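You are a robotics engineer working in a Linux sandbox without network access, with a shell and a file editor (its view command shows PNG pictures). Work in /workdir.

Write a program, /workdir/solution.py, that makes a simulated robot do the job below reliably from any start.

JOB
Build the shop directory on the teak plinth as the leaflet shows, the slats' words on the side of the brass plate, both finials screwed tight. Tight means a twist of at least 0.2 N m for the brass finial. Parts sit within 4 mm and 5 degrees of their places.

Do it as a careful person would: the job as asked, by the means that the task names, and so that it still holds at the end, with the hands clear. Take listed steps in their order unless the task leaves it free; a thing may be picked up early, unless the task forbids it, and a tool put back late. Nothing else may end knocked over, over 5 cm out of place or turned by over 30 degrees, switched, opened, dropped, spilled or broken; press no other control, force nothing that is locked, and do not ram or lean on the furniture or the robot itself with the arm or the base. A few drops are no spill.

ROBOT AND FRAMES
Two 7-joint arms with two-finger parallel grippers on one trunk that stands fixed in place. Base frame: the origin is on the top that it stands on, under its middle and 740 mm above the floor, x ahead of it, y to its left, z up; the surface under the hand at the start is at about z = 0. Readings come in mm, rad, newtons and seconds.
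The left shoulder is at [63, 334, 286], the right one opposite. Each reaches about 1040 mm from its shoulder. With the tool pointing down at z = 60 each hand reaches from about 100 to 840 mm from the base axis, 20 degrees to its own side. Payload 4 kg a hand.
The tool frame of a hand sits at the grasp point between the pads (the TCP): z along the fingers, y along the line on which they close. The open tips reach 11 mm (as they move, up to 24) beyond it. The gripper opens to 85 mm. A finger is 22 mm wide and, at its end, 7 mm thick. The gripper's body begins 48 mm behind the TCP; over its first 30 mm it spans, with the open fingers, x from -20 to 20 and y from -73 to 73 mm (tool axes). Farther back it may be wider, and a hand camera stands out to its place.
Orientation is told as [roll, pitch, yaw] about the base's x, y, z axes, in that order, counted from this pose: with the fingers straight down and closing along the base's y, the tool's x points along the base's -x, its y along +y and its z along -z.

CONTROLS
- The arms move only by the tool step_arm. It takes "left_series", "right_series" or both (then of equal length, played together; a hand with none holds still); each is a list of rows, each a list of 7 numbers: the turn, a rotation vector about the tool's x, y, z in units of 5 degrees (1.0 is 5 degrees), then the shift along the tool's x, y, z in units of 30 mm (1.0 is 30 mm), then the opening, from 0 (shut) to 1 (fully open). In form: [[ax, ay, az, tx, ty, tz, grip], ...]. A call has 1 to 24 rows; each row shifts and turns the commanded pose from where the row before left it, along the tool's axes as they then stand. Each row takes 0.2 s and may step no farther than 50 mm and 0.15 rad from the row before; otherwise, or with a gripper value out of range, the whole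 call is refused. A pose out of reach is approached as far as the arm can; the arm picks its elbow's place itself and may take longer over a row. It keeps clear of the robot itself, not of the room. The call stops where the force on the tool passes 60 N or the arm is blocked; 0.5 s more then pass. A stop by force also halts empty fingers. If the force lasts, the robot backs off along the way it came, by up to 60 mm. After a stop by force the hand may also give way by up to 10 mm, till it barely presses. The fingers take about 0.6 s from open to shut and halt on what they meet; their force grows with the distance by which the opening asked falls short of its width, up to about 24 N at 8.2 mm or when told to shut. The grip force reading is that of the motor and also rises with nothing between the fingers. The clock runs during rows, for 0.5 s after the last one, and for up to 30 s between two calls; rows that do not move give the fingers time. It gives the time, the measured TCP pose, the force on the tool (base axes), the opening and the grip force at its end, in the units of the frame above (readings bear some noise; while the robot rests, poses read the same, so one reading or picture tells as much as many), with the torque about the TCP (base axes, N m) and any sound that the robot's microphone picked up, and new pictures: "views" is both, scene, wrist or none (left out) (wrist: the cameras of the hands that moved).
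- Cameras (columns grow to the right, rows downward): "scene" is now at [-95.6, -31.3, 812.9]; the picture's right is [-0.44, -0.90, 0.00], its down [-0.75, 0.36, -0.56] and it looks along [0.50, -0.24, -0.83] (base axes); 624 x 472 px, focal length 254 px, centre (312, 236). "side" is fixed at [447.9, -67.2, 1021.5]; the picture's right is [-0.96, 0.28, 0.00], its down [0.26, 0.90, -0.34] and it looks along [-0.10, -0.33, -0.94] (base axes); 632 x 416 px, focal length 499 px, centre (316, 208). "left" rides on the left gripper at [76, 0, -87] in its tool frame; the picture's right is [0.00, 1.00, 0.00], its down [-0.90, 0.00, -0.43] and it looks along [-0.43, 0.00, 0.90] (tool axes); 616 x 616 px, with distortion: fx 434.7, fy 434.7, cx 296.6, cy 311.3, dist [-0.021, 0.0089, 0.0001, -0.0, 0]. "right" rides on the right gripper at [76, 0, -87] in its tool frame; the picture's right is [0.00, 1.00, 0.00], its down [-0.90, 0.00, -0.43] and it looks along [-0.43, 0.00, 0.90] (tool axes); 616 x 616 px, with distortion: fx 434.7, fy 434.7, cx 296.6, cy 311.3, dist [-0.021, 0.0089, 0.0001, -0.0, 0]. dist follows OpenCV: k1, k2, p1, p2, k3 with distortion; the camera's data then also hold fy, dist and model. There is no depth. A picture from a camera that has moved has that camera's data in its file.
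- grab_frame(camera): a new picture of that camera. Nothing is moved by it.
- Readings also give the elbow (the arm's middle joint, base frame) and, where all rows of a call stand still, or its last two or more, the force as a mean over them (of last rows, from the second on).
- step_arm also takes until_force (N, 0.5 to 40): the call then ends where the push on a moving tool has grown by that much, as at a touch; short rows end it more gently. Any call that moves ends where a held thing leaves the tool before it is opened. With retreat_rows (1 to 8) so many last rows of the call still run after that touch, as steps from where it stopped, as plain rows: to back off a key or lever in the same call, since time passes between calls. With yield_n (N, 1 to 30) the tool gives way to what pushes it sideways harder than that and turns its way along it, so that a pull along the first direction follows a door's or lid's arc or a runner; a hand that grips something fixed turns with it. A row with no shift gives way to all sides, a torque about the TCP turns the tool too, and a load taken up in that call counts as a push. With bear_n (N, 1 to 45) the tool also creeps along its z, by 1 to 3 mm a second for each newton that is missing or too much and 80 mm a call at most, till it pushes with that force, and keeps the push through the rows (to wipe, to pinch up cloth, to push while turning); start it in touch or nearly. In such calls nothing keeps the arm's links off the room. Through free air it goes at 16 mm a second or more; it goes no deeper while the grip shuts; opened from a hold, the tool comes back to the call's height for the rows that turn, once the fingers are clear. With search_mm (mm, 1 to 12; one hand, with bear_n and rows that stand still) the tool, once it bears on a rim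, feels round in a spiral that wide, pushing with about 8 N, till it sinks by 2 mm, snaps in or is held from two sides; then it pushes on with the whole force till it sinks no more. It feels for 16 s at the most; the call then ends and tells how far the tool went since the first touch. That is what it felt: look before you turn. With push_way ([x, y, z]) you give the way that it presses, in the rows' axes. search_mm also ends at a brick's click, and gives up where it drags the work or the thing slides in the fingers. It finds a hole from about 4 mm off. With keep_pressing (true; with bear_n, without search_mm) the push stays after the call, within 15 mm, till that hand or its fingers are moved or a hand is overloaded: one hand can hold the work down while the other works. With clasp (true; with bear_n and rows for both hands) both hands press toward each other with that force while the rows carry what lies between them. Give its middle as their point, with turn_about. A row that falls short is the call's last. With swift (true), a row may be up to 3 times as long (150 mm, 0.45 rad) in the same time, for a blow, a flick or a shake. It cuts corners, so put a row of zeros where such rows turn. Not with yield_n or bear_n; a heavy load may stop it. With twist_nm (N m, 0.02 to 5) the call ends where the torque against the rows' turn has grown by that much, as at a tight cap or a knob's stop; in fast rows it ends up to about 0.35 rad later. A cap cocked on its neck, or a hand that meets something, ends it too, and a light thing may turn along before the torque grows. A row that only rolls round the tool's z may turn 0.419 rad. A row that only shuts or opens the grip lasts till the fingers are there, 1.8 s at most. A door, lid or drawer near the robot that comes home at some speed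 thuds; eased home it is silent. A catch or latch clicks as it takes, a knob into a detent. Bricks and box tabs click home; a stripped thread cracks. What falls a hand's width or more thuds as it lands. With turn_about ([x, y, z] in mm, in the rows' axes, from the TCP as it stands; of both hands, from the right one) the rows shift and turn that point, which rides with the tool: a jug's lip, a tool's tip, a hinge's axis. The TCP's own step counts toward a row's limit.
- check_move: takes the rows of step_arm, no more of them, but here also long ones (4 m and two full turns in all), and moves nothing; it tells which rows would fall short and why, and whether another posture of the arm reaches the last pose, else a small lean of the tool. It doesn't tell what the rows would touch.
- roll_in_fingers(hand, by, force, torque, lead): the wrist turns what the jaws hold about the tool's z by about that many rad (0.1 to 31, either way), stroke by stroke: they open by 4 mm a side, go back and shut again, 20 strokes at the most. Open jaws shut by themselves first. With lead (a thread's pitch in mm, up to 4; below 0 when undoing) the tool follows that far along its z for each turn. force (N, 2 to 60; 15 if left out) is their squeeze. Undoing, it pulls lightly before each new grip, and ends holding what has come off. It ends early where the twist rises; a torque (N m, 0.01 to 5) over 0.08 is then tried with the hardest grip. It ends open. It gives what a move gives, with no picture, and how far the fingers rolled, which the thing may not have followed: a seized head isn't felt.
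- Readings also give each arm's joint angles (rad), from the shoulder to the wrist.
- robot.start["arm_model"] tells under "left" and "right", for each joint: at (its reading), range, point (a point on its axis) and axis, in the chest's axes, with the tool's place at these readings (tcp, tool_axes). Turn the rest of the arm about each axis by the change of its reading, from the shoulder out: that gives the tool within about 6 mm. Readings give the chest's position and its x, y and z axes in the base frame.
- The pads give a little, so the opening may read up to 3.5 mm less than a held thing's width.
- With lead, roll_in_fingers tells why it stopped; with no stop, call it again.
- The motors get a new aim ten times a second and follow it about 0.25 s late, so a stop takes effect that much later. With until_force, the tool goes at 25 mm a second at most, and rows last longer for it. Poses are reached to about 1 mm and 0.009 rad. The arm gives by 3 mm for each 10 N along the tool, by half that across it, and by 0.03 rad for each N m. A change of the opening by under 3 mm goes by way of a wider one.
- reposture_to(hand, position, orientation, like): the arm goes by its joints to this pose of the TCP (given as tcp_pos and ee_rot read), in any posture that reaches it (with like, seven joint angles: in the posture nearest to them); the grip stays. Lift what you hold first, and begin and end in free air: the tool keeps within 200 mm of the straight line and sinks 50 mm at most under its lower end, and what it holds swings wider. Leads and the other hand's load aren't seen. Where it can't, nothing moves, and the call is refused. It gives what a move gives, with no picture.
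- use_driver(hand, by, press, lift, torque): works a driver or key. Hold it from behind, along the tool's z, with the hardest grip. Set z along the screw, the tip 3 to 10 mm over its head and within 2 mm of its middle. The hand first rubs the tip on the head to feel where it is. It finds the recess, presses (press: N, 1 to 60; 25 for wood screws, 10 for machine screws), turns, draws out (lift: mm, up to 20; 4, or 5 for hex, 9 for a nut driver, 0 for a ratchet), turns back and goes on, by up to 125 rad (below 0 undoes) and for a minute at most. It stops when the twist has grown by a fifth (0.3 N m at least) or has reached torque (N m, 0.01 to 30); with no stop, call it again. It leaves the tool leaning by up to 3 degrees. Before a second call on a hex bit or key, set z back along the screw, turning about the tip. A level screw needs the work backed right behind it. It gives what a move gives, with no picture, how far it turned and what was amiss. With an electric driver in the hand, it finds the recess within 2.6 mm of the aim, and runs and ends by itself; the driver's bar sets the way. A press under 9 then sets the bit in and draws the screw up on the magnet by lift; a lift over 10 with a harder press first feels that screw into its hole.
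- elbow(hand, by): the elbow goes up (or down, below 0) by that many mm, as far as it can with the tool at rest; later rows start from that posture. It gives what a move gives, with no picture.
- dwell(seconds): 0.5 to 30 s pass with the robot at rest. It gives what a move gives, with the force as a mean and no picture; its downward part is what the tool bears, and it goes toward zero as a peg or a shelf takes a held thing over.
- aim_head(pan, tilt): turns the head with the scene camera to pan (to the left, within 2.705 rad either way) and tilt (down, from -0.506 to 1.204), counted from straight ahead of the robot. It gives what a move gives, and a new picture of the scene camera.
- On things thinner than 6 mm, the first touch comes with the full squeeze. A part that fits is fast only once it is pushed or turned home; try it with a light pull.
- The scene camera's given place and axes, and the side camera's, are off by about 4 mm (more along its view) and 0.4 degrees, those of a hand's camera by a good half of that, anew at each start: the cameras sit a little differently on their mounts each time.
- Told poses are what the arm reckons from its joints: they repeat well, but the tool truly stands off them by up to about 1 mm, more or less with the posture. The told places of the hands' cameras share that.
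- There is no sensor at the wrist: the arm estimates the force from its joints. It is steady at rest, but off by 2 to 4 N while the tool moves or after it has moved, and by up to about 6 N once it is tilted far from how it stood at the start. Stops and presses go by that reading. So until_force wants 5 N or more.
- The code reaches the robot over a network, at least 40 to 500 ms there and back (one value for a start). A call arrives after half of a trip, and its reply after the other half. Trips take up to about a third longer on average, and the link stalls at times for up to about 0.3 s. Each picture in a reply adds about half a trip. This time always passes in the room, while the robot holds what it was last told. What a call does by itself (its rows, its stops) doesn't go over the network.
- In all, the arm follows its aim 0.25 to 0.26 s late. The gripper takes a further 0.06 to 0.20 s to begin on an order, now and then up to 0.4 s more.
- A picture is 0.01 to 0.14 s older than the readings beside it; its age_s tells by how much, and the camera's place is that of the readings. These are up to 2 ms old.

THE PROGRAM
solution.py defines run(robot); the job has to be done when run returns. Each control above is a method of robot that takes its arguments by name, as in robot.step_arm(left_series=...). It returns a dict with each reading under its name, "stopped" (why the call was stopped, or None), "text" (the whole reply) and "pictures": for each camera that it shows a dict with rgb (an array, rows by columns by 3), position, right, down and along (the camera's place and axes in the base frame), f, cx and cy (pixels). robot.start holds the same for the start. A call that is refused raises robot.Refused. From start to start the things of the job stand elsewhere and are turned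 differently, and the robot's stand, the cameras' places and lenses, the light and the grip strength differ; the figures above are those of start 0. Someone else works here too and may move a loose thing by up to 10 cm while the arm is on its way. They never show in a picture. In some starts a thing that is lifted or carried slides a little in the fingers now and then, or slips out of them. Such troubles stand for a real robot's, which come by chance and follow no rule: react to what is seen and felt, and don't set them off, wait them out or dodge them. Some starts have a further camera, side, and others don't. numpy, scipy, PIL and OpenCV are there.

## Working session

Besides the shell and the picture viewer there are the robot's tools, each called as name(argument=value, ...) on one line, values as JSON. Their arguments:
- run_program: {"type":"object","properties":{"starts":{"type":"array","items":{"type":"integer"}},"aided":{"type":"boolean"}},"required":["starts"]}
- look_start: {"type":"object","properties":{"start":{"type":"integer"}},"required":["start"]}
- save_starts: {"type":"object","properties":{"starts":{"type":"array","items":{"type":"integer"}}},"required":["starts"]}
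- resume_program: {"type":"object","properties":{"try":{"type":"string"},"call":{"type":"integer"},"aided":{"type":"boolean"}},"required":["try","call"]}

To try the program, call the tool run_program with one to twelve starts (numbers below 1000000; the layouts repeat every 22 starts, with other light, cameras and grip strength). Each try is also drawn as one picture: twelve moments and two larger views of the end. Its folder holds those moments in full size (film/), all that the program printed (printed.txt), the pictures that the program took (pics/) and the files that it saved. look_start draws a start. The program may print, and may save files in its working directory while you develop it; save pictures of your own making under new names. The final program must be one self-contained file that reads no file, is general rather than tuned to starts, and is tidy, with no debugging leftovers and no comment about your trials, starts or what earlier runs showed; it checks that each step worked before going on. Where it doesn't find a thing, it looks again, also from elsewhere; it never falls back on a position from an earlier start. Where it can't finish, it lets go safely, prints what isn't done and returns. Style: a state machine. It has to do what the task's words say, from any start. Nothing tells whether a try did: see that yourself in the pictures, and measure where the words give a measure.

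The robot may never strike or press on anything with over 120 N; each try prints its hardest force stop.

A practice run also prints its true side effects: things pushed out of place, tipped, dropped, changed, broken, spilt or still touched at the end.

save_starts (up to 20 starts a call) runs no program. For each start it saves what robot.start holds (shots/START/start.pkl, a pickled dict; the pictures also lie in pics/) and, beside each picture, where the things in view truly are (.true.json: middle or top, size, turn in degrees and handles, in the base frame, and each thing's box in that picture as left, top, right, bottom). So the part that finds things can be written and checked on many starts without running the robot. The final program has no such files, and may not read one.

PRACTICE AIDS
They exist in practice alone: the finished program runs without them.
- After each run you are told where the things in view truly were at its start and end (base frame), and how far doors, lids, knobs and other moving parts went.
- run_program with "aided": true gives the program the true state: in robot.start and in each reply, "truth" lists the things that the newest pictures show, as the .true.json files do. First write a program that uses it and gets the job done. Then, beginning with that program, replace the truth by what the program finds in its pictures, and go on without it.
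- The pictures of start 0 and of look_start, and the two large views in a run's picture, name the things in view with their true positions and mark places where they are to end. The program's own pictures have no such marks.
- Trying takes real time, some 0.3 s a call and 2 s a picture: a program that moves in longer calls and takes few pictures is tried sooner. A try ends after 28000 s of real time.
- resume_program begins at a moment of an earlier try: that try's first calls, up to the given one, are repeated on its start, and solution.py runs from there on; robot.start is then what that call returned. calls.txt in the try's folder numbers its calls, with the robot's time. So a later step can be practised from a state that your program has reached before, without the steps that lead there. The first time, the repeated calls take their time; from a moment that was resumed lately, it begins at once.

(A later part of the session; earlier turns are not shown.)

```bash
cd /workdir && cat src/e_parts.py src/f_room.py
```

```text
# ---------------------------------------------------------------- the parts
# A part's frame has its origin in the middle of its body, with z up and x along its length when it is in place.
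# The brass plate and the words face -y. A post's groove faces +x.

SLAT_ORDER = ("blue", "yellow", "green", "white", "red", "black")
PLINTH_SIZE = vec(250, 110, 39)
POST_SIZE = vec(22, 22, 188)
SLAT_SIZE = vec(150, 6, 26)
RAIL_SIZE = vec(200, 28, 14)
FINIAL_SIZE = vec(26.8, 26.8, 24)
RACK_SIZE = vec(110, 250, 17)
HOLDER_SIZE = vec(150, 70, 32)
SOCKET_X, SOCKET_WIDTH, SOCKET_DEPTH = 79.0, 22.7, 30.6
GROOVE_FLOOR, GROOVE_MOUTH = 3.6, 10.0
STUD_X, STUD_LENGTH = -3.0, 23.0
HOLE_X, HOLE_RADIUS = 82.0, 3.6
DECK = PLINTH_SIZE[2] / 2
FRAME_TOP = DECK + POST_SIZE[2] - SOCKET_DEPTH

UPRIGHT = np.eye(3)
ON_FACE = turn([-math.pi / 2, 0, 0])
ON_END = turn([0, math.pi / 2, 0])
UPSIDE_DOWN = turn([math.pi, 0, 0])
HALF_TURN = turn([0, 0, math.pi])
QUARTER_TURNS = [turn(UP * k * math.pi / 2) for k in range(4)]


def corners(size):
    return box(*[(-side / 2, side / 2) for side in size])


def rim(size, z, x=0.0, trim=0.0, face=UP):
    """The four edges of a level rectangle, shortened by trim at the corners."""
    a, b = size[0] / 2, size[1] / 2
    return ([((x - a + trim, s * b, z), (x + a - trim, s * b, z), face, (0, s, 0)) for s in (-1, 1)]
            + [((x + s * a, trim - b, z), (x + s * a, b - trim, z), face, (s, 0, 0)) for s in (-1, 1)])


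def face_rim(size, normal, trim=0.0):
    """The four edges of one face of a box."""
    R = np.round(turn_onto(UP, normal))
    turned = np.abs(R.T) @ size
    return [[R @ np.array(item, float) for item in edge] for edge in rim(turned, turned[2] / 2, trim=trim)]


def uprights(size):
    return [(corner, corner * [1, 1, -1], np.sign(corner) * [1, 0, 0], np.sign(corner) * [0, 1, 0])
            for corner in corners(size)[::2]]


def circle(radius, z, x=0.0, count=12):
    return np.array([vec(x, 0, z) + radius * direction(2 * math.pi * k / count) for k in range(count)])


def ring(radius, z, x=0.0, count=12):
    points = circle(radius, z, x, count)
    return [(a, b, UP, unit((a + b) / 2 - vec(x, 0, z))) for a, b in zip(points, np.roll(points, 1, 0))]


def post_top():
    half, mouth = POST_SIZE[0] / 2, GROOVE_MOUTH / 2
    outline = [(half, -mouth), (half, -half), (-half, -half), (-half, half), (half, half), (half, mouth),
               (GROOVE_FLOOR, mouth), (GROOVE_FLOOR, -mouth), (half, -mouth)]
    return [((*a, POST_SIZE[2] / 2), (*b, POST_SIZE[2] / 2), UP) for a, b in zip(outline, outline[1:])]


SOCKET_EDGES = Edges([edge for x in (-SOCKET_X, SOCKET_X) for edge in rim([SOCKET_WIDTH] * 2, DECK, x, trim=1)],
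                     4, dark=-1)
PLINTH_OUTLINE = Edges(rim(PLINTH_SIZE, DECK, trim=7), 12)
POST_TOP_EDGES = Edges(post_top(), 3)
HOLE_EDGES = Edges([edge for x in (-HOLE_X, HOLE_X) for edge in ring(HOLE_RADIUS, RAIL_SIZE[2] / 2, x, 8)])


def mean_colour(views, colour, points):
    values, shown = np.concatenate([view.read(colour, points) for view in views], 1)
    return float((values * shown).sum() / max(shown.sum(), 1))


class Thing:
    """A box-like thing on the table: what it looks like, and where it is believed to be."""

    rests = [(UPRIGHT, 0)]
    twins = [UPRIGHT, HALF_TURN]

    def __init__(self, name, size, colour):
        """rests lists the ways it can lie, as attitude and floor; twins the turns that leave its looks alike."""
        self.name, self.size, self.colour = name, size, colour
        self.bulk = box(*[np.linspace(-side / 2, side / 2, 2 + int(side / 12)) for side in size])
        self.pose = None

    def contains(self, point):
        return bool(np.all(np.abs(self.pose.inverse() @ point) < self.size / 2 + 3))

    def half_height(self, R):
        return float(-(self.bulk @ R[2]).min())

    def resting(self, place, yaw, attitude, floor=0.0):
        return Pose(at_height(place, floor + self.half_height(attitude)), turn(UP * yaw) @ attitude)

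    def bodies(self, pose):
        """The convex bodies that show in its colour, as their corners in the room."""
        return [pose @ corners(self.size)]

    def patch(self, attitude):
        """Length and width of the coloured patch that it makes from above, and its height over the middle."""
        length, width, _ = np.abs(attitude) @ self.size
        return length, max(width, 10), 0.5 * self.half_height(attitude)

    def focus(self, pose):
        """The point to look at."""
        return np.vstack(self.bodies(pose)).mean(0)

    def viewing(self, pose, bearing):
        """Two sides to look at it from, the slant and the distance."""
        return (bearing - 0.95, bearing + 0.95), 0.45, 140 + 0.7 * np.ptp(self.bodies(pose)[0], axis=0).max()

    def edges(self, pose):
        return Edges(face_rim(self.size, pose.top, trim=0.1 * self.size.min()), 7)

    def freedoms(self, pose, lift=0.0, lean=0.0):
        """How far to shift and turn it about its own axes for like effect; lift and lean weigh the unlevel ones."""
        vertical = pose.top != 0
        levers = np.maximum(np.roll(self.size, 1), np.roll(self.size, 2))
        return np.r_[np.where(vertical, lift, 1.0), np.where(vertical, 1.0, lean) * 2 / levers]

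    def moves(self, pose, lift=0.0, lean=0.0):
        steps = 4 * self.freedoms(pose, lift, lean)
        return (np.kron(np.eye(2), pose.R.T) * steps[:, None])[steps > 0]

    def refine(self, views, pose):
        """The pose that fits pictures from several sides best, starting from a rough one."""
        merit = functools.partial(evidence, views, self)
        level, level_merit = climb(merit, pose.levelled(), self.moves(pose.levelled(), 1))
        leaning, leaning_merit = climb(merit, level, self.moves(level, 1, 1))
        if leaning.tilt > 0.1 and leaning_merit > level_merit + 0.1 * abs(level_merit):
            return climb(merit, leaning, self.moves(leaning, 1, 1))[0]
        return self.grounded(views, self.polish(views, level, 1.0))

    def grounded(self, views, pose):
        floor = pose.p[2] - self.half_height(pose.R)
        return self.polish(views, pose.shifted(-UP * floor)) if floor < 3.5 else pose

    def polish(self, views, pose, lift=0.0):
        """A level pose that is nearly right, drawn onto the edges in the pictures."""
        return fit_edges(views, self.edges(pose), pose, 2 * self.freedoms(pose, lift), (8, 5, 3, 2, 2))[0]

    def shows(self, views, pose):
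        """Whether the pictures bear out that it lies so."""
        return likeness(views, self, pose) > 0.25

    def adopt(self, pose, hint=None):
        """Believes in that one of the poses which look alike that is nearest to the last."""
        hint = hint or self.pose or pose
        self.pose = min((Pose(pose.p, pose.R @ twin) for twin in self.twins), key=hint.angle_to)


class Plinth(Thing):
    def __init__(self):
        super().__init__("plinth", PLINTH_SIZE, "teak")

    def edges(self, pose):
        return PLINTH_OUTLINE + SOCKET_EDGES

    def refine(self, views, pose):
        return self.polish(views, climb(functools.partial(evidence, views, self), pose, self.moves(pose))[0])

    def viewing(self, pose, bearing):
        return (pose.yaw - math.pi / 2, pose.yaw + math.pi / 2), 0.5, 330

    def plate_share(self, views, side):
        """How much brass the middle of a long side shows, beyond what its ends do."""
        views = [view for view in views if side * (self.pose.inverse() @ view.camera.p)[1] > PLINTH_SIZE[1] / 2 + 20]
        if not views:
            return 0.0
        middle, ends = (self.pose @ box(xs, [side * PLINTH_SIZE[1] / 2], range(-6, 7, 2))
                        for xs in (range(-48, 49, 2), [*range(-110, -70, 2), *range(70, 110, 2)]))
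        return max(mean_colour(views, colour, middle) - mean_colour(views, colour, ends)
                   for colour in ("brass", "yellow"))


class Part(Thing):
    """A thing to be fitted: its home in the plinth's frame, and the grasps in its own frame that fit it."""

    halfway_ups = []

    def __init__(self, name, size, colour, home):
        super().__init__(name, size, colour)
        self.home = home
        self.fitted = False

    def homes(self):
        return [self.home]

    def guises(self, pose):
        """Poses that are as good as this one."""
        return [pose]

    def grasp_cost(self, rank):
        return 0.0

    def width(self, grasp):
        return float(self.size[np.abs(grasp.R[:, 1]).argmax()])


class Post(Part):
    """A polished post: only the face that looks up is bright, the others mirror the table."""

    rests = [(UPRIGHT, 6), (ON_END, 0), (ON_END, 30)]
    twins = [UPRIGHT]
    grasps = [tool_down((0, 0, 80), side * math.pi / 2, lean)
              for sides in ((-1, 1), (0, 2)) for lean in (0, 0.13, 0.26) for side in sides]
    held_edges = (POST_TOP_EDGES + Edges(uprights(POST_SIZE), 12)
                  + Edges(rim(POST_SIZE, -POST_SIZE[2] / 2, trim=1, face=-UP), 3, dark=1))

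    def __init__(self, name, side):
        home = Pose((side * SOCKET_X, 0, FRAME_TOP - POST_SIZE[2] / 2), HALF_TURN if side > 0 else UPRIGHT)
        super().__init__(name, POST_SIZE, "white", home)
        self.bulk = np.vstack([self.bulk, circle(3, POST_SIZE[2] / 2 + STUD_LENGTH, STUD_X, 4)])

    def grasp_cost(self, rank):
        return rank // 2

    def half_height(self, R):
        return float(np.abs(R[2]) @ self.size) / 2

    def bodies(self, pose):
        points = corners(self.size)
        return [pose @ points[points @ pose.top > 0]]

    def patch(self, attitude):
        return *super().patch(attitude)[:2], self.half_height(attitude)

    def edges(self, pose):
        return POST_TOP_EDGES if pose.top[2] else super().edges(pose)

    def refine(self, views, pose):
        if not pose.top[2]:
            lying = super().refine(views, pose)
            return max((Pose(lying.p, lying.R @ flip) for flip in (UPRIGHT, UPSIDE_DOWN)),
                       key=lambda guess: self.stud_shows(views, guess))
        pose = climb(functools.partial(evidence, views, self), pose, self.moves(pose, 1))[0]
        fits = [self.polish(views, pose.nudged(vec(0, 0, 0, 0, 0, yaw)), 1.0)
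                for yaw in np.arange(0, 2 * math.pi, math.pi / 6)]
        return max(fits, key=lambda fit: self.groove_shows(views, fit))

    def stud_shows(self, views, pose):
        stud = pose @ box(range(-5, 6), range(-5, 6), POST_SIZE[2] / 2 + np.arange(8, 20, 2))
        return mean_colour(views, "grey", stud) - mean_colour(views, "bare", stud)

    def groove_shows(self, views, pose):
        notch = pose @ box(np.arange(5.5, 10), np.arange(-3, 4), [POST_SIZE[2] / 2])
        return np.mean([edge_score(view, POST_TOP_EDGES, pose) for view in views]) - 0.3 * mean_colour(
            views, "white", notch)


class Slat(Part):
    rests = [(UPRIGHT, 8), (UPRIGHT, 39), (ON_FACE, 0), (ON_FACE, 34)]
    twins = [UPRIGHT, HALF_TURN, UPSIDE_DOWN, HALF_TURN @ UPSIDE_DOWN]
    grasps = [tool_down((36, 0, 23), 0), tool_down((-36, 0, 23), math.pi)]
    halfway_ups = [turn([-0.42, 0, 0]) @ -UP]
    held_edges = Edges(face_rim(SLAT_SIZE, UP), 3) + Edges(uprights(SLAT_SIZE), 4) + Edges(
        [((x, -3, -13), (x, 3, -13), (x / 75, 0, 0)) for x in (-75, 75)], 3)

    def __init__(self, colour):
        home = Pose((0, 0, DECK + SLAT_SIZE[2] * (SLAT_ORDER.index(colour) + 0.5)))
        super().__init__(colour + " slat", SLAT_SIZE, colour, home)
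        self.read = False

    def viewing(self, pose, bearing):
        if not pose.top[2]:
            return super().viewing(pose, bearing)
        front = heading(-pose.R[:, 1])
        return (front - 0.6, front + 0.6), 0.65, 250


class Rail(Part):
    rests = [(UPRIGHT, 0), (ON_FACE, 0), (UPRIGHT, 39)]
    twins = [UPRIGHT]
    grasps = [tool_down((0, 0, 19), side) for side in (0, math.pi)]
    halfway_ups = [vec(0, y, z) for y in (-0.79, 0.79) for z in (-0.61, 0.61)]
    held_edges = Edges(face_rim(RAIL_SIZE, UP, trim=4), 8) + HOLE_EDGES

    def __init__(self):
        super().__init__("top rail", RAIL_SIZE, "teak", Pose((0, 0, FRAME_TOP + RAIL_SIZE[2] / 2)))

    def homes(self):
        return [self.home, Pose(self.home.p, HALF_TURN)]

    def edges(self, pose):
        return self.held_edges if pose.top[2] > 0 else super().edges(pose)

    def adopt(self, pose, hint=None):
        self.pose = Pose(pose.p, pose.R @ UPSIDE_DOWN) if pose.R[2, 2] < 0 else pose


class Finial(Part):
    HEAD = np.vstack([circle(13.5, -6), circle(13.5, 7), circle(7, 10.8), [[0, 0, 12]]])
    NECK = np.vstack([circle(8, -12), circle(8, -6)])
    SPINS = [turn(UP * k * math.pi / 6) for k in range(12)]

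    rests = [(UPRIGHT, 0), (UPRIGHT, 39)]
    twins = [UPRIGHT]
    grasps = [tool_down((0, 0, 14.5), k * math.pi / 6) for k in range(12)]
    halfway_ups = [sign * axis for axis in np.eye(3)[:2] for sign in (-1, 1)]

    def __init__(self, name, side):
        home = Pose((side * HOLE_X, 0, FRAME_TOP + RAIL_SIZE[2] + FINIAL_SIZE[2] / 2))
        super().__init__(name, FINIAL_SIZE, "brass", home)
        self.bulk = np.vstack([self.HEAD, self.NECK])

    def homes(self):
        return [Pose(self.home.p, spin) for spin in self.SPINS]

    def guises(self, pose):
        return [Pose(pose.p, pose.R @ spin) for spin in self.SPINS[:3]] if pose.top[2] else [pose]

    def bodies(self, pose):
        return [pose @ self.HEAD, pose @ self.NECK]

    def patch(self, attitude):
        return 22, 22, 0

    def refine(self, views, pose):
        return self.grounded(views, self.polish(views, Pose(pose.p), 1.0))

    def polish(self, views, pose, lift=0.0):
        return climb(functools.partial(evidence, views, self), pose, self.moves(pose, lift))[0]


# ---------------------------------------------------------------- the map of the table

MAP_CORNER, MAP_SIZE = vec(-450, -1150), vec(1500, 1700)
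COARSE, FINE = 10.0, 2.5
UNSEEN, WALL = 290.0, 2000.0
FEET = [vec(0, 0, 0), vec(60, 330, 0), vec(60, -330, 0)]


def cells(points, cell):
    """The row and the column of the map's cell under each point."""
    index = np.clip(((points[..., :2] - MAP_CORNER) / cell).astype(int), 0, (MAP_SIZE / cell - 1).astype(int))
    return index[..., 1], index[..., 0]


def footprint(points, cell):
    """Which cells of the map lie under the convex hull of the points."""
    mask = np.zeros((MAP_SIZE / cell).astype(int)[::-1], np.uint8)
    return cv2.fillConvexPoly(mask, cv2.convexHull(np.stack(cells(points, cell)[::-1], 1).astype(np.int32)), 1) > 0


def grown(image, margin, cell):
    side = 2 * round(margin / cell) + 1
    return cv2.dilate(image.astype(np.float32), cv2.getStructuringElement(cv2.MORPH_ELLIPSE, (side, side)))


class Relief:
    """The height of what stands at each place."""

    def __init__(self, heights):
        self.layers = {0: heights}

    def at(self, points, margin=0):
        if margin not in self.layers:
            self.layers[margin] = grown(self.layers[0], margin, FINE)
        return self.layers[margin][cells(points, FINE)]

    def gap(self, points, margin):
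        """How far the points stay above all that is within a margin of them."""
        return float((points[:, 2] - self.at(points, margin)).min())

    def hand_gap(self, tool, opening):
        """The same for a hand at work, whose fingers may come closer to things than the rest of it."""
        points = hand_points(round(opening))
        fingers, points = points[:, 2] > -30, tool @ points
        return min(self.gap(points[fingers], 2.5), self.gap(points[~fingers], 12.5) - 5)

    def in_sight(self, point, eye):
        return self.gap(point + np.linspace(0.15, 1, 40)[:, None] * (eye - point), 5) > 0


class Room:
    """The known things, and a bound on the height of all else, from wherever the bare table showed."""

    def __init__(self, things):
        self.things = things
        xs, ys = (np.arange(COARSE / 2, size, COARSE) + corner for size, corner in zip(MAP_SIZE, MAP_CORNER))
        self.grid = np.stack(np.meshgrid(xs, ys, [0]), -1)[:, :, 0]
        self.bound = np.full(self.grid.shape[:2], UNSEEN, np.float32)
        self.feet = np.min([np.linalg.norm(self.grid - foot, axis=2) for foot in FEET], 0) < 75
        self.explained = np.zeros_like(self.feet)
        self.table = self.air = np.ones_like(self.feet)

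    def absorb(self, view):
        bare = (cv2.blur(view.maps["bare"] * view.free, (7, 7)) > 0.75).astype(np.float32)
        for z in np.arange(0, UNSEEN, 12):
            seen = view.sample(bare, view.project(self.grid + UP * z)) > 0.5
            self.bound[seen] = np.minimum(self.bound[seen], z)

    def outline_table(self):
        """Takes the table to end where its bare top does, and a wall to rise there, except by the right arm."""
        bare = cv2.morphologyEx((self.bound == 0).astype(np.uint8), cv2.MORPH_OPEN, np.ones((3, 3), np.uint8))
        _, labels = cv2.connectedComponents(grown(bare, 30, COARSE).astype(np.uint8))
        top = np.vstack([self.grid[(labels == np.bincount(labels[bare > 0]).argmax()) & (bare > 0)], FEET])
        self.table = footprint(top, COARSE)
        self.air = footprint(np.vstack([top, FEET[1] + circle(80, 0), FEET[2] + circle(490, 0, count=24)]), COARSE)

    def explain(self, thing):
        """From now on the thing's own shape stands for whatever hid the table around it."""
        self.explained |= grown(footprint(thing.pose @ thing.bulk, COARSE), 30, COARSE) > 0

    def relief(self, without=()):
        hidden = self.table & ~self.explained & ~(grown(self.feet, 60, COARSE) > 0)
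        coarse = np.where(self.air, self.bound * hidden, WALL).astype(np.float32)
        heights = cv2.resize(coarse, None, fx=COARSE / FINE, fy=COARSE / FINE, interpolation=cv2.INTER_NEAREST)
        for thing in self.things:
            if thing.pose is not None and thing not in without:
                points = thing.pose @ thing.bulk
                under = footprint(points, FINE)
                heights[under] = np.maximum(heights[under], points[:, 2].max())
        return Relief(heights)

    def could_rest(self, relief, places, floor):
        """Where a thing could have its middle when its underside is at that height."""
        open_top = self.table & ~self.feet & (grown(self.bound == 0, 70, COARSE) > 0)
        return open_top[cells(places, COARSE)] & (relief.at(places, 5) >= floor - 3)

    def taken(self, thing, pose):
        """Whether another thing of the same colour is known to be there."""
        return any(other is not thing and other.pose is not None and other.colour == thing.colour
                   and other.contains(pose.p) for other in self.things)

    def open_spots(self, relief):
        """Places on the free table, each with its distance from the nearest thing or edge."""
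        free = self.table & ~self.feet & (relief.at(self.grid, 5) == 0)
        space = cv2.distanceTransform(free.astype(np.uint8), cv2.DIST_L2, 5)[::3, ::3] * COARSE
        return list(zip(self.grid[::3, ::3][space >= 30], space[space >= 30]))
```

```bash
cd /workdir && cat src/g_arm.py src/h_work.py
```

```text
# ---------------------------------------------------------------- the arms

UPPER_ARM, FOREARM, TOOL_LENGTH = 420.8, 314.4, 309.5
CRUISE_GAP = 28.0


class Trouble(Exception):
    """A step did not go as it should."""


def waypoints(poses, stride, twist):
    """The poses of the rows that lead through the given ones, easing in and out and slowing at corners."""
    marks, knots = [0.0], [poses[0]]
    for before, here, after in zip(poses, poses[1:], [*poses[2:], poses[-1]]):
        come, go = here.p - before.p, after.p - here.p
        corner = angle_between(come, go) if min(norm(come), norm(go)) > 0.5 else 0.0
        marks.append(marks[-1] + max(norm(come) / stride, before.angle_to(here) / twist) + 1e-6)
        marks.append(marks[-1] + corner * (corner > 0.5) + 1e-6)
        knots += [here, here]
    count = math.ceil(marks[-1])
    speeds = np.ones(count) if count < 3 else vec(0.33, 0.67, *np.ones(count - 2), 0.67, 0.33)
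    places = np.interp(np.cumsum(speeds) / speeds.sum() * marks[-1], marks, range(len(marks)))
    return [knots[int(place)].toward(knots[math.ceil(place)], place % 1) for place in places]


class Arm:
    """One arm: where it is, where it was last told to be (aim), and what it holds."""

    def __init__(self, robot, side):
        self.robot, self.side = robot, side
        self.shoulder = np.array(robot.start["arm_model"][side]["point"][1]) + robot.start["chest position"]
        self.mount = self.table_hue = None
        self.grip = 1.0
        self.load = self.held = self.held_opening = None
        self.read(robot.start)
        self.aim = self.pose

    def read(self, reply):
        def value(name):
            return np.array(reply[f"{self.side}_{name}"], float)

        self.pose = Pose(value("tcp_pos"), Rotation.from_euler("xyz", value("ee_rot")).as_matrix() @ TOOL_DOWN)
        self.opening, self.joints = float(value("grip_width")), value("joint angles")
        if self.load:
            self.load.pose = self.pose @ self.held
            if self.opening < 0.4 * self.held_opening or "left the tool" in (reply["stopped"] or ""):
                lost, self.load, self.aim = self.load, None, self.pose
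                lost.pose = Pose(at_height(lost.pose.p, 15), lost.pose.R)
                raise Trouble(f"the {lost.name} slipped out of the fingers")
        return reply["stopped"]

    def wrist(self, pose):
        return pose.backed(TOOL_LENGTH).p

    def bearing(self, pose):
        return heading(self.wrist(pose) - self.shoulder)

    def roll(self, pose):
        """The wrist's roll at a pose: 0 with the camera turned away from the shoulder."""
        return wrap(heading(pose.R[:, 1]) + math.pi / 2 - self.bearing(pose))

    def reaches(self, pose, spare=0.0):
        """Whether the joints allow a pose with the elbow up; spare (0 to 1) asks for some room to spare."""
        x, y, z = self.wrist(pose) - self.shoulder
        span = math.hypot(x, y, z)
        if not 250 + 15 * spare < span < 731 - 20 * spare or math.hypot(x, y) < 90:
            return False
        drop = math.acos((span ** 2 + FOREARM ** 2 - UPPER_ARM ** 2) / (2 * span * FOREARM)) - math.asin(z / span)
        forearm = math.cos(drop) * direction(math.atan2(y, x)) - math.sin(drop) * UP
        return angle_between(forearm, pose.R[:, 2]) < 2.0 and abs(self.roll(pose)) < 2.85 - 0.25 * spare

    def swing(self, start, goal, count):
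        """Poses on a way round the shoulder, with the hand turning the way that its last joint allows."""
        yaw = wrap(self.bearing(goal) - self.bearing(start)) + self.roll(goal) - self.roll(start)
        rest = rotvec_of(turn(-UP * yaw) @ goal.R @ start.R.T)
        first, last = self.wrist(start) - self.shoulder, self.wrist(goal) - self.shoulder
        sweep = wrap(heading(last) - heading(first))
        poses = []
        for t in np.linspace(0, 1, count):
            radius = (1 - t) * norm(first[:2]) + t * norm(last[:2])
            tool = Pose(self.shoulder + radius * direction(heading(first) + t * sweep),
                        turn(UP * yaw * t) @ turn(t * rest) @ start.R).backed(-TOOL_LENGTH)
            poses.append(Pose(at_height(tool.p, (1 - t) * start.p[2] + t * goal.p[2]), tool.R))
        return poses

    def route(self, goal, relief):
        """A way to the goal that rises once, just enough to clear all things, or None."""
        points = hand_points(round(self.opening))
        if self.load:
            points = np.vstack([points, self.held @ self.load.bulk])
        poses = self.swing(self.aim, goal, 41)
        lifts = maximum_filter1d([max(0.0, CRUISE_GAP - relief.gap(pose @ points, 17.5)) for pose in poses], 3)
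        needs = lifts + [pose.p[2] for pose in poses]
        levels = np.minimum(np.maximum.accumulate(needs), np.maximum.accumulate(needs[::-1])[::-1])
        poses = [Pose(at_height(pose.p, z), pose.R) for pose, z in zip(poses, levels)]
        return [self.aim, *poses, goal] if levels.max() < 560 else None

    def rows(self, poses):
        steps = [a.inverse() @ b for a, b in zip([self.aim, *poses], poses)]
        return [[*map(float, rotvec_of(step.R) / math.radians(5)), *map(float, step.p / 30), self.grip]
                for step in steps]

    def allows(self, poses):
        """Whether the arm can go through the poses, by its own judgement."""
        try:
            reply = self.robot.check_move(**{f"{self.side}_series": self.rows(poses)})
        except self.robot.Refused:
            return False
        return "would fall short" not in reply["text"]

    def allows_tour(self, *stations):
        """The same for swings from station to station, each a list of poses that it goes straight through."""
        poses = [self.aim]
        for station in stations:
            poses += self.swing(poses[-1], station[0], 5)[1:] + station[1:]
        return self.allows(poses[1:])

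    def follow(self, poses, settle=0, **options):
        """Goes through the poses, rests for settle rows, and returns why it was stopped, or None."""
        rows = self.rows(poses) + [[0.0] * 6 + [self.grip]] * settle
        for first in range(0, len(rows), 24):
            stopped = self.read(self.robot.step_arm(**{f"{self.side}_series": rows[first:first + 24]}, **options))
            if stopped:
                self.aim = self.pose
                return stopped
        self.aim = poses[-1] if poses else self.aim
        return None

    def push(self, goal, force=None, stride=4.0):
        """A slow straight move that may end in touch with something. Returns how far it fell short along the way."""
        start = self.aim
        self.follow(waypoints([start, goal], stride, 0.03), 1, **({"until_force": force} if force else {}))
        return float((goal.p - self.pose.p) @ unit(goal.p - start.p))

    def move(self, *poses, stride=25.0, **options):
        """A move through free air."""
        stopped = self.follow(waypoints([self.aim, *poses], stride, 0.12), 1, **options)
        miss = self.aim.inverse() @ self.pose
        self.aim = self.aim.toward(self.pose, 1.0 if norm(miss.p) > 1.5 else 0.3)
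        if stopped or norm(miss.p) > 12 or miss.angle_to(Pose()) > 0.1:
            raise Trouble(f"the {self.side} arm did not get where it should ({stopped or 'it fell short'})")

    def set_opening(self, width):
        grip = float(np.clip(width / FULL_OPENING, 0, 1))
        if grip != self.grip or abs(width - self.opening) > 3:
            self.grip = grip
            self.follow([], 1)

    def close_on(self, part, grasp):
        """Shuts the fingers and checks that they hold something as wide as the part."""
        self.set_opening(0)
        if not max(1.5, part.width(grasp) - 4.5) < self.opening < part.width(grasp) + 3:
            self.set_opening(self.opening + 14)
            raise Trouble(f"the fingers did not get hold of the {part.name}")
        self.load, self.held, self.held_opening = part, grasp.inverse(), self.opening

    def let_go(self, spare=14.0):
        self.load = None
        self.set_opening(self.opening + spare)

    def carrying(self, pose):
        """The tool's pose that brings the load to a pose."""
        return pose @ self.held.inverse()

    def picture(self):
        return self.robot.grab_frame(camera=self.side)["pictures"][self.side]

    def calibrate(self, pictures):
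        """Learns the camera's place and colours from pictures taken over the table with the hand open."""
        self.mount = next(filter(None, map(find_mount, pictures)), None)
        if self.mount is None:
            raise Trouble(f"the {self.side} camera does not show its fingers clearly")
        self.table_hue = find_table_hue(pictures, self.mount)

    def look(self, picture=None):
        return View(picture or self.picture(), self.mount, self.opening, self.table_hue)


# ---------------------------------------------------------------- looking and handling

PARKS = {"left": (-55, 200, 400), "right": (-45, 430, 380)}
SURVEY_BEARINGS = {"left": (-65,), "right": (60, 22, -16, -55, -95)}
TABLE_MIDDLE, TABLE_RADIUS = vec(280, -330, 0), 680.0
APPROACH, LIFT = 60.0, 40.0
MOST_LEAN = math.radians(55)


def viewpoint(point, side, slant, distance):
    """The tool's pose that shows a point from a side; with a negative slant the hand is on the point's side of it."""
    tool = tool_down((0, 0, 0), side + math.pi * (slant < 0), CAMERA_TILT - slant - 0.1)
    eye = point + distance * (math.sin(abs(slant)) * direction(side) + math.cos(slant) * UP)
    return tool.shifted(eye - tool @ CAMERA_MOUNT.p)


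def approach_opening(part, grasp, pose):
    return part.width(grasp) + (18 if pose.tilt < 0.05 else 26)


def loose_grasps(part, relief):
    """All grasps across the part as it lies that leave the hand room, each with a cost and the part's pose."""
    long = np.eye(3)[part.size.argmax()]
    offsets = (0, -20, 20, -42, 42, -56, 56) if part.size.max() > 100 else (0,)
    for pose, axis, sign in itertools.product(part.guises(part.pose), np.flatnonzero(part.size < 50), (1, -1)):
        across, down = sign * np.eye(3)[axis], -pose.R[2]
        if abs(across @ down) > 0.75:
            continue
        for lean, offset, depth in itertools.product((0, -0.35, 0.35, -0.66, 0.66, -0.91, 0.91), offsets, (10, 4, 0)):
            along = turn(across * lean) @ unit(down - across * (across @ down))
            grasp = Pose(long * offset, np.column_stack([np.cross(across, along), across, along]))
            grasp = grasp.backed(tip_reach(part.width(grasp)) - depth)
            rise = max(0.0, 0.8 - relief.hand_gap(pose @ grasp, part.width(grasp))) / (along @ down)
            grasp = grasp.backed(rise)
            x, _, z = (grasp.inverse() @ part.bulk).T
            bitten = tip_reach(part.width(grasp)) - z[np.abs(x) < 18].min(initial=100)
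            fouls = (z < -44) & (np.abs(x) < 26) | (z < -76) & (x > -57) & (x < 104)
            if (rise < 9 and bitten > 3.5 and not fouls.any() and (pose @ grasp).lean < MOST_LEAN
                    and relief.hand_gap(pose @ grasp, approach_opening(part, grasp, pose)) > 0.3
                    and relief.hand_gap((pose @ grasp).backed(APPROACH), FULL_OPENING) > 0):
                yield abs(offset) + 60 * abs(lean) + 3 * (10 - depth + rise), pose, grasp


class Workplace:
    """The two arms at the table, and what they know of it."""

    def __init__(self, robot):
        self.robot = robot
        self.left, self.right = self.arms = Arm(robot, "left"), Arm(robot, "right")
        self.plinth = Plinth()
        self.rack, self.holder = Thing("slat rack", RACK_SIZE, "pine"), Thing("post holder", HOLDER_SIZE, "pine")
        self.posts = [Post("first post", -1), Post("second post", 1)]
        self.slats = [Slat(colour) for colour in SLAT_ORDER]
        self.rail = Rail()
        self.finials = [Finial("first finial", -1), Finial("second finial", 1)]
        self.parts = [*self.posts, *self.slats, self.rail, *self.finials]
        self.room = Room([self.plinth, self.rack, self.holder, *self.parts])

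    # Travelling

    def station(self, arm, degrees, radius, z, lean=0.0):
        bearing = math.radians(degrees)
        return tool_down(at_height(arm.shoulder + radius * direction(bearing), z), bearing, lean)

    def go(self, arm, goal):
        """Takes a hand to a pose, over all that stands in the way. Returns whether there was such a way."""
        route = arm.route(goal, self.room.relief(without=[arm.load]))
        if route is None or not arm.allows([*route[1::4], goal]):
            return False
        arm.move(*route[1:], stride=30 if arm.load else 40)
        return True

    def travel(self, arm, goal):
        if not (self.go(arm, goal) or self.go(arm, self.station(arm, *PARKS[arm.side])) and self.go(arm, goal)):
            raise Trouble(f"the {arm.side} arm finds no way to {np.round(goal.p)}")

    def park(self, arm):
        park = self.station(arm, *PARKS[arm.side])
        if norm(arm.pose.p - park.p) > 20:
            self.travel(arm, park)

    def make_way_for(self, arm):
        self.park(self.left if arm is self.right else self.right)

    def nearer_arms(self, point):
        return [self.right, self.left] if self.right.reaches(tool_down(at_height(point, 40), heading(
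            point - self.right.shoulder)), 1) or point[1] < -350 else [self.left, self.right]

    # Looking

    def survey(self):
        """Views of the whole table from high up."""
        views = []
        for arm in self.arms:
            pictures = []
            if arm.mount is not None:
                self.make_way_for(arm)
            arm.set_opening(FULL_OPENING)
            for degrees in SURVEY_BEARINGS[arm.side]:
                if self.go(arm, self.station(arm, degrees, 340, 450, 0.6)):
                    pictures.append(arm.picture())
            if arm.mount is None:
                arm.calibrate(pictures)
            views += [arm.look(picture) for picture in pictures]
            self.park(arm)
        for view in views:
            self.room.absorb(view)
        self.room.outline_table()
        return views

    def look_at(self, thing, point, side, slant, distance, spread=math.pi, shun=None):
        """A view of a point from as nearly the given side, slant and distance as can be had, or None."""
        relief, sights, hand = self.room.relief(), self.room.relief(without=[thing]), hand_points(85)
        arms, refusals = self.nearer_arms(point), 0
        options = itertools.product((0, 1), np.arange(-9, 9) * 0.35, (slant, slant - 0.2, -min(slant, 0.5)),
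                                    (1, 1.25, 1.6))
        for index, aside, tip, scale in sorted(options, key=lambda o: (
                3 * o[0] + abs(o[1]) + 0.5 * (o[2] != slant) + 0.3 * (o[2] < 0) + 1.5 * o[3])):
            if abs(aside) > spread or shun is not None and abs(wrap(side + aside - shun)) < 1.0:
                continue
            arm, tool = arms[index], viewpoint(point, side + aside, tip, scale * distance)
            if (arm.reaches(tool, 0.5) and relief.gap(tool @ hand, 17.5) > 20 and refusals < 12
                    and sights.in_sight(point, tool @ CAMERA_MOUNT.p)):
                self.make_way_for(arm)
                arm.set_opening(FULL_OPENING)
                if self.go(arm, tool):
                    view = arm.look()
                    self.room.absorb(view)
                    return view
                refusals += 1
        return None

    def close_views(self, thing, pose):
        point, views = thing.focus(pose), []
        sides, slant, distance = thing.viewing(pose, heading(point - self.nearer_arms(point)[0].shoulder))
        for side in sides:
            shun = heading(views[0].camera.p - point) if views else None
            views += filter(None, [self.look_at(thing, point, side, slant, distance, shun=shun)])
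        return views

    def best_fit(self, views, thing, guess):
        """The pose near a guess that the pictures bear out best, or None."""
        pose = thing.refine(views, guess)
        if not (thing.shows(views, pose) and norm(pose.p - guess.p) < 12 and likeness(views, thing, pose) > 0.5):
            fits = [pose] + [thing.refine(views, seed)
                             for seed in candidates(views, thing, guess.p, 170, self.room)[:4]]
            fits = [fit for fit in fits if thing.shows(views, fit) and not self.room.taken(thing, fit)]
            pose = max(fits, key=lambda fit: evidence(views, thing, fit) * likeness(views, thing, fit), default=None)
        return pose

    def sight(self, thing, guess):
        """Looks closely for a thing near a guess. Returns the views that showed it, or None."""
        for _ in range(3):
            views = self.close_views(thing, guess)
            pose = self.best_fit(views, thing, guess) if views else None
            if pose is None:
                return None
            thing.adopt(pose)
            if norm(thing.focus(pose) - thing.focus(guess)) < 50:
                self.room.explain(thing)
                return views
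            guess = thing.pose
        return None

    def locate(self, thing, *guesses):
        """Finds a thing where it is expected, or else anywhere on the table. Returns the views that showed it."""
        def surveyed():
            yield from candidates(self.survey(), thing, TABLE_MIDDLE, TABLE_RADIUS, self.room)[:4]

        for guess in itertools.chain(filter(None, [*guesses, thing.pose]), surveyed()):
            views = self.sight(thing, guess)
            if views:
                return views
        thing.pose = None
        raise Trouble(f"the {thing.name} is nowhere to be seen")

    def take_stock(self):
        """Surveys the table and notes roughly where each thing is."""
        views = self.survey()
        stores = {**dict.fromkeys(self.posts, self.holder), **dict.fromkeys(self.slats, self.rack)}
        for thing in self.room.things:
            store = stores.get(thing)
            found = store and store.pose and candidates(views, thing, store.pose.p, store.size.max() / 2, self.room)
            for pose in (found or candidates(views, thing, TABLE_MIDDLE, TABLE_RADIUS, self.room))[:1]:
                thing.adopt(pose, self.plinth.pose)
                self.room.explain(thing)

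    # Planning

    def fitting_grasps(self, part, pose, relief, spare):
        """The grasps with which the right hand could take the part from a pose to its home, the best first."""
        arm, plans = self.right, []
        for rank, grasp in enumerate(part.grasps if pose.R[2, 2] > 0.985 else []):
            tool = pose @ grasp
            if (all(arm.reaches(way, spare) for way in (tool, tool.backed(APPROACH), tool.shifted(UP * LIFT)))
                    and relief.hand_gap(tool, approach_opening(part, grasp, pose)) > 0.3
                    and relief.hand_gap(tool.backed(APPROACH), FULL_OPENING) > 0):
                homes = [home for home in part.homes() if arm.reaches(self.plinth.pose @ home @ grasp)]
                for home in sorted(homes, key=lambda home: abs(arm.roll(self.plinth.pose @ home @ grasp)))[:1]:
                    rolls = abs(arm.roll(tool)) + abs(arm.roll(self.plinth.pose @ home @ grasp))
                    plans.append((part.grasp_cost(rank) + 0.2 * rolls, grasp, home))
        return [(grasp, home) for _, grasp, home in sorted(plans, key=lambda plan: plan[0])]

    def plan_fitting(self, part):
        """A grasp and a home pose for fitting the part straight from where it is, or None."""
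        self.make_way_for(self.right)
        for grasp, home in self.fitting_grasps(part, part.pose, self.room.relief(without=[part]), 0)[:6]:
            tool, end = part.pose @ grasp, self.plinth.pose @ home @ grasp
            if self.right.allows_tour([tool.backed(APPROACH), tool, tool.shifted(UP * LIFT)],
                                      [Pose(at_height(end.p, max(end.p[2] + 40, 260)), end.R), end]):
                return grasp, home
        return None

    def resting_places(self, arm, part, grasp, ups, relief, start):
        """Where an arm could set down a part that it has by a grasp, with one of the ups pointing up."""
        attitudes = [turn_onto(up, UP) for up in ups if Pose(R=turn_onto(up, UP) @ grasp.R).lean < MOST_LEAN]
        other = self.left if arm is self.right else self.right
        parked = self.station(other, *PARKS[other.side]).p
        spots = sorted(self.room.open_spots(relief), key=lambda spot: (
            0.3 * norm(spot[0] - start) + 0.2 * norm(spot[0] - self.plinth.pose.p) - 2 * min(spot[1], 110)))
        for (spot, _), attitude in itertools.product(spots, attitudes):
            poses = [part.resting(spot, k * math.pi / 8, attitude) for k in range(16)]
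            poses = [pose for pose in poses if arm.reaches(pose @ grasp, 1) and relief.gap(pose @ part.bulk, 25) > -1]
            for pose in sorted(poses, key=lambda pose: abs(arm.roll(pose @ grasp))):
                tool = pose @ grasp
                if (norm((spot - parked)[:2]) > 170 and arm.reaches(tool.backed(APPROACH), 1)
                        and relief.hand_gap(tool, part.width(grasp) + 14) > 1
                        and relief.gap(tool @ hand_points(50), 25) > -1
                        and relief.gap(tool.backed(APPROACH) @ hand_points(85), 25) > 0
                        and (pose.R[2, 2] < 0.99 or self.fitting_grasps(part, pose, relief, 1))):
                    yield pose
                    break

    def picks(self, part, relief):
        """The ways in which either arm could pick the part up, the easiest first."""
        options = [(cost + 12 * abs(arm.roll(pose @ grasp)) + 80 * rank, arm, pose, grasp)
                   for cost, pose, grasp in loose_grasps(part, relief)
                   for rank, arm in enumerate(self.nearer_arms(pose.p))
                   if arm.reaches(pose @ grasp) and arm.reaches((pose @ grasp).backed(APPROACH))]
        return [option[1:] for option in sorted(options, key=lambda option: option[0])]

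    def can_pick(self, arm, tool, *then):
        self.make_way_for(arm)
        return arm.allows_tour([tool.backed(APPROACH), tool, tool.shifted(UP * LIFT)], *then)

    # Handling

    def pick(self, arm, part, grasp):
        """Takes a last look from above the part, takes hold of it and lifts it."""
        self.make_way_for(arm)
        arm.set_opening(FULL_OPENING)
        self.travel(arm, (part.pose @ grasp).backed(APPROACH))
        views = [arm.look()]
        pose = part.polish(views, part.pose) if part.pose.tilt < 0.05 else part.pose
        if norm(pose.p - part.pose.p) > 6 or likeness(views, part, pose) < 0.12:
            raise Trouble(f"the {part.name} is no longer where it was")
        part.pose = pose
        arm.set_opening(approach_opening(part, grasp, pose))
        arm.move((pose @ grasp).backed(30))
        if arm.push(pose @ grasp, force=14, stride=5) > 3:
            raise Trouble(f"the fingers met something on their way to the {part.name}")
        arm.close_on(part, grasp)
        arm.move(arm.aim.shifted(UP * LIFT), stride=10)

    def put_down(self, arm, pose):
        part, tool = arm.load, arm.carrying(pose)
        self.travel(arm, tool.shifted(UP * 20))
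        arm.push(tool.shifted(-UP), force=12)
        arm.let_go()
        arm.move(arm.aim.backed(APPROACH), stride=12)
        part.pose = part.resting(pose.p, 0, Pose(R=pose.R).levelled().R)

    def set_aside(self, arm):
        """Puts down what an arm holds: upright if it can, else as it is held."""
        part, grasp = arm.load, arm.held.inverse()
        relief = self.room.relief(without=[part])
        for up in (UP, part.pose.top):
            for pose in itertools.islice(self.resting_places(arm, part, grasp, [up], relief, arm.pose.p), 8):
                if arm.allows_tour([(pose @ grasp).shifted(UP * LIFT), pose @ grasp]):
                    return self.put_down(arm, pose)
        raise Trouble(f"there is no room to put the {part.name} down")

    def relay(self, part, ups):
        """Moves a part with one hand so that one of the ups points up. Returns whether there was a way."""
        relief, start, refusals = self.room.relief(without=[part]), part.pose, 0
        for arm, pose, grasp in self.picks(part, relief):
            places = (place for place in self.resting_places(arm, part, grasp, ups, relief, start.p)
                      if norm(place.p - start.p) > 60 or place.R[2] @ start.R[2] < 0.99)
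            for place in itertools.islice(places, 4):
                if refusals > 40 or not self.can_pick(arm, pose @ grasp):
                    refusals += 1
                    break
                if self.can_pick(arm, pose @ grasp, [(place @ grasp).shifted(UP * LIFT), place @ grasp]):
                    part.pose = pose
                    self.pick(arm, part, grasp)
                    self.put_down(arm, place)
                    return True
                refusals += 1
        return False

    def meetings(self, giver, taker, gives, takes, slat, relief):
        """Poses in the air at which both arms could hold a slat, their hands forming a V."""
        attitude = turn_onto(-unit(gives.R[:, 2] + takes.R[:, 2]), UP)
        options = []
        for place, yaw in itertools.product(box(range(160, 460, 40), range(-260, 60, 40), (110, 170, 230)), range(24)):
            pose = Pose(place, turn(UP * yaw * math.pi / 12) @ attitude)
            hands = (giver, pose @ gives), (taker, pose @ takes)
            apart = unit(giver.wrist(pose @ gives) - taker.wrist(pose @ takes)) @ unit(giver.shoulder - taker.shoulder)
            if apart > 0.5 and relief.gap(pose @ slat.bulk, 25) > 30 and all(
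                    arm.reaches(way, 1) and relief.gap(way @ hand_points(50), 25) > 20
                    for arm, tool in hands for way in (tool, tool.backed(APPROACH))):
                rolls = max(abs(arm.roll(tool)) for arm, tool in hands)
                options.append((rolls - 2 * apart + place[2] / 200 + norm(place - slat.pose.p) / 400, pose))
        return [pose for _, pose in sorted(options, key=lambda option: option[0])]

    def hand_over(self, slat):
        """Stands up a slat that lies on a face, by passing it from hand to hand. Returns whether there was a way."""
        relief = self.room.relief(without=[slat])
        picks = [(arm, grasp) for arm, _, grasp in self.picks(slat, relief)
                 if abs(grasp.R[2, 1]) > 0.9 and abs(grasp.R[1, 2]) > 0.9 and grasp.p[0] * grasp.R[0, 0] > 30]
        for giver, gives in picks[:12]:
            taker = self.left if giver is self.right else self.right
            takes = tool_down((-46 * np.sign(gives.p[0]), 0, 23), math.pi * (gives.p[0] > 0))
            if not self.can_pick(giver, slat.pose @ gives):
                continue
            for meeting in self.meetings(giver, taker, gives, takes, slat, relief)[:30:3]:
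                if (self.can_pick(giver, slat.pose @ gives, [meeting @ gives, (meeting @ gives).backed(APPROACH)])
                        and taker.allows_tour([(meeting @ takes).backed(APPROACH), meeting @ takes])):
                    self.pick(giver, slat, gives)
                    self.travel(giver, meeting @ gives)
                    taker.set_opening(46)
                    self.room.things.remove(slat)
                    try:
                        self.travel(taker, (meeting @ takes).backed(APPROACH))
                    finally:
                        self.room.things.append(slat)
                    taker.move(meeting @ takes, stride=8, until_force=14)
                    taker.close_on(slat, takes)
                    giver.let_go()
                    giver.move(giver.aim.backed(APPROACH), stride=12)
                    taker.follow([], 1)
                    self.room.things.remove(slat)
                    try:
                        self.park(giver)
                    finally:
                        self.room.things.append(slat)
                    self.set_aside(taker)
                    return True
        return False
```

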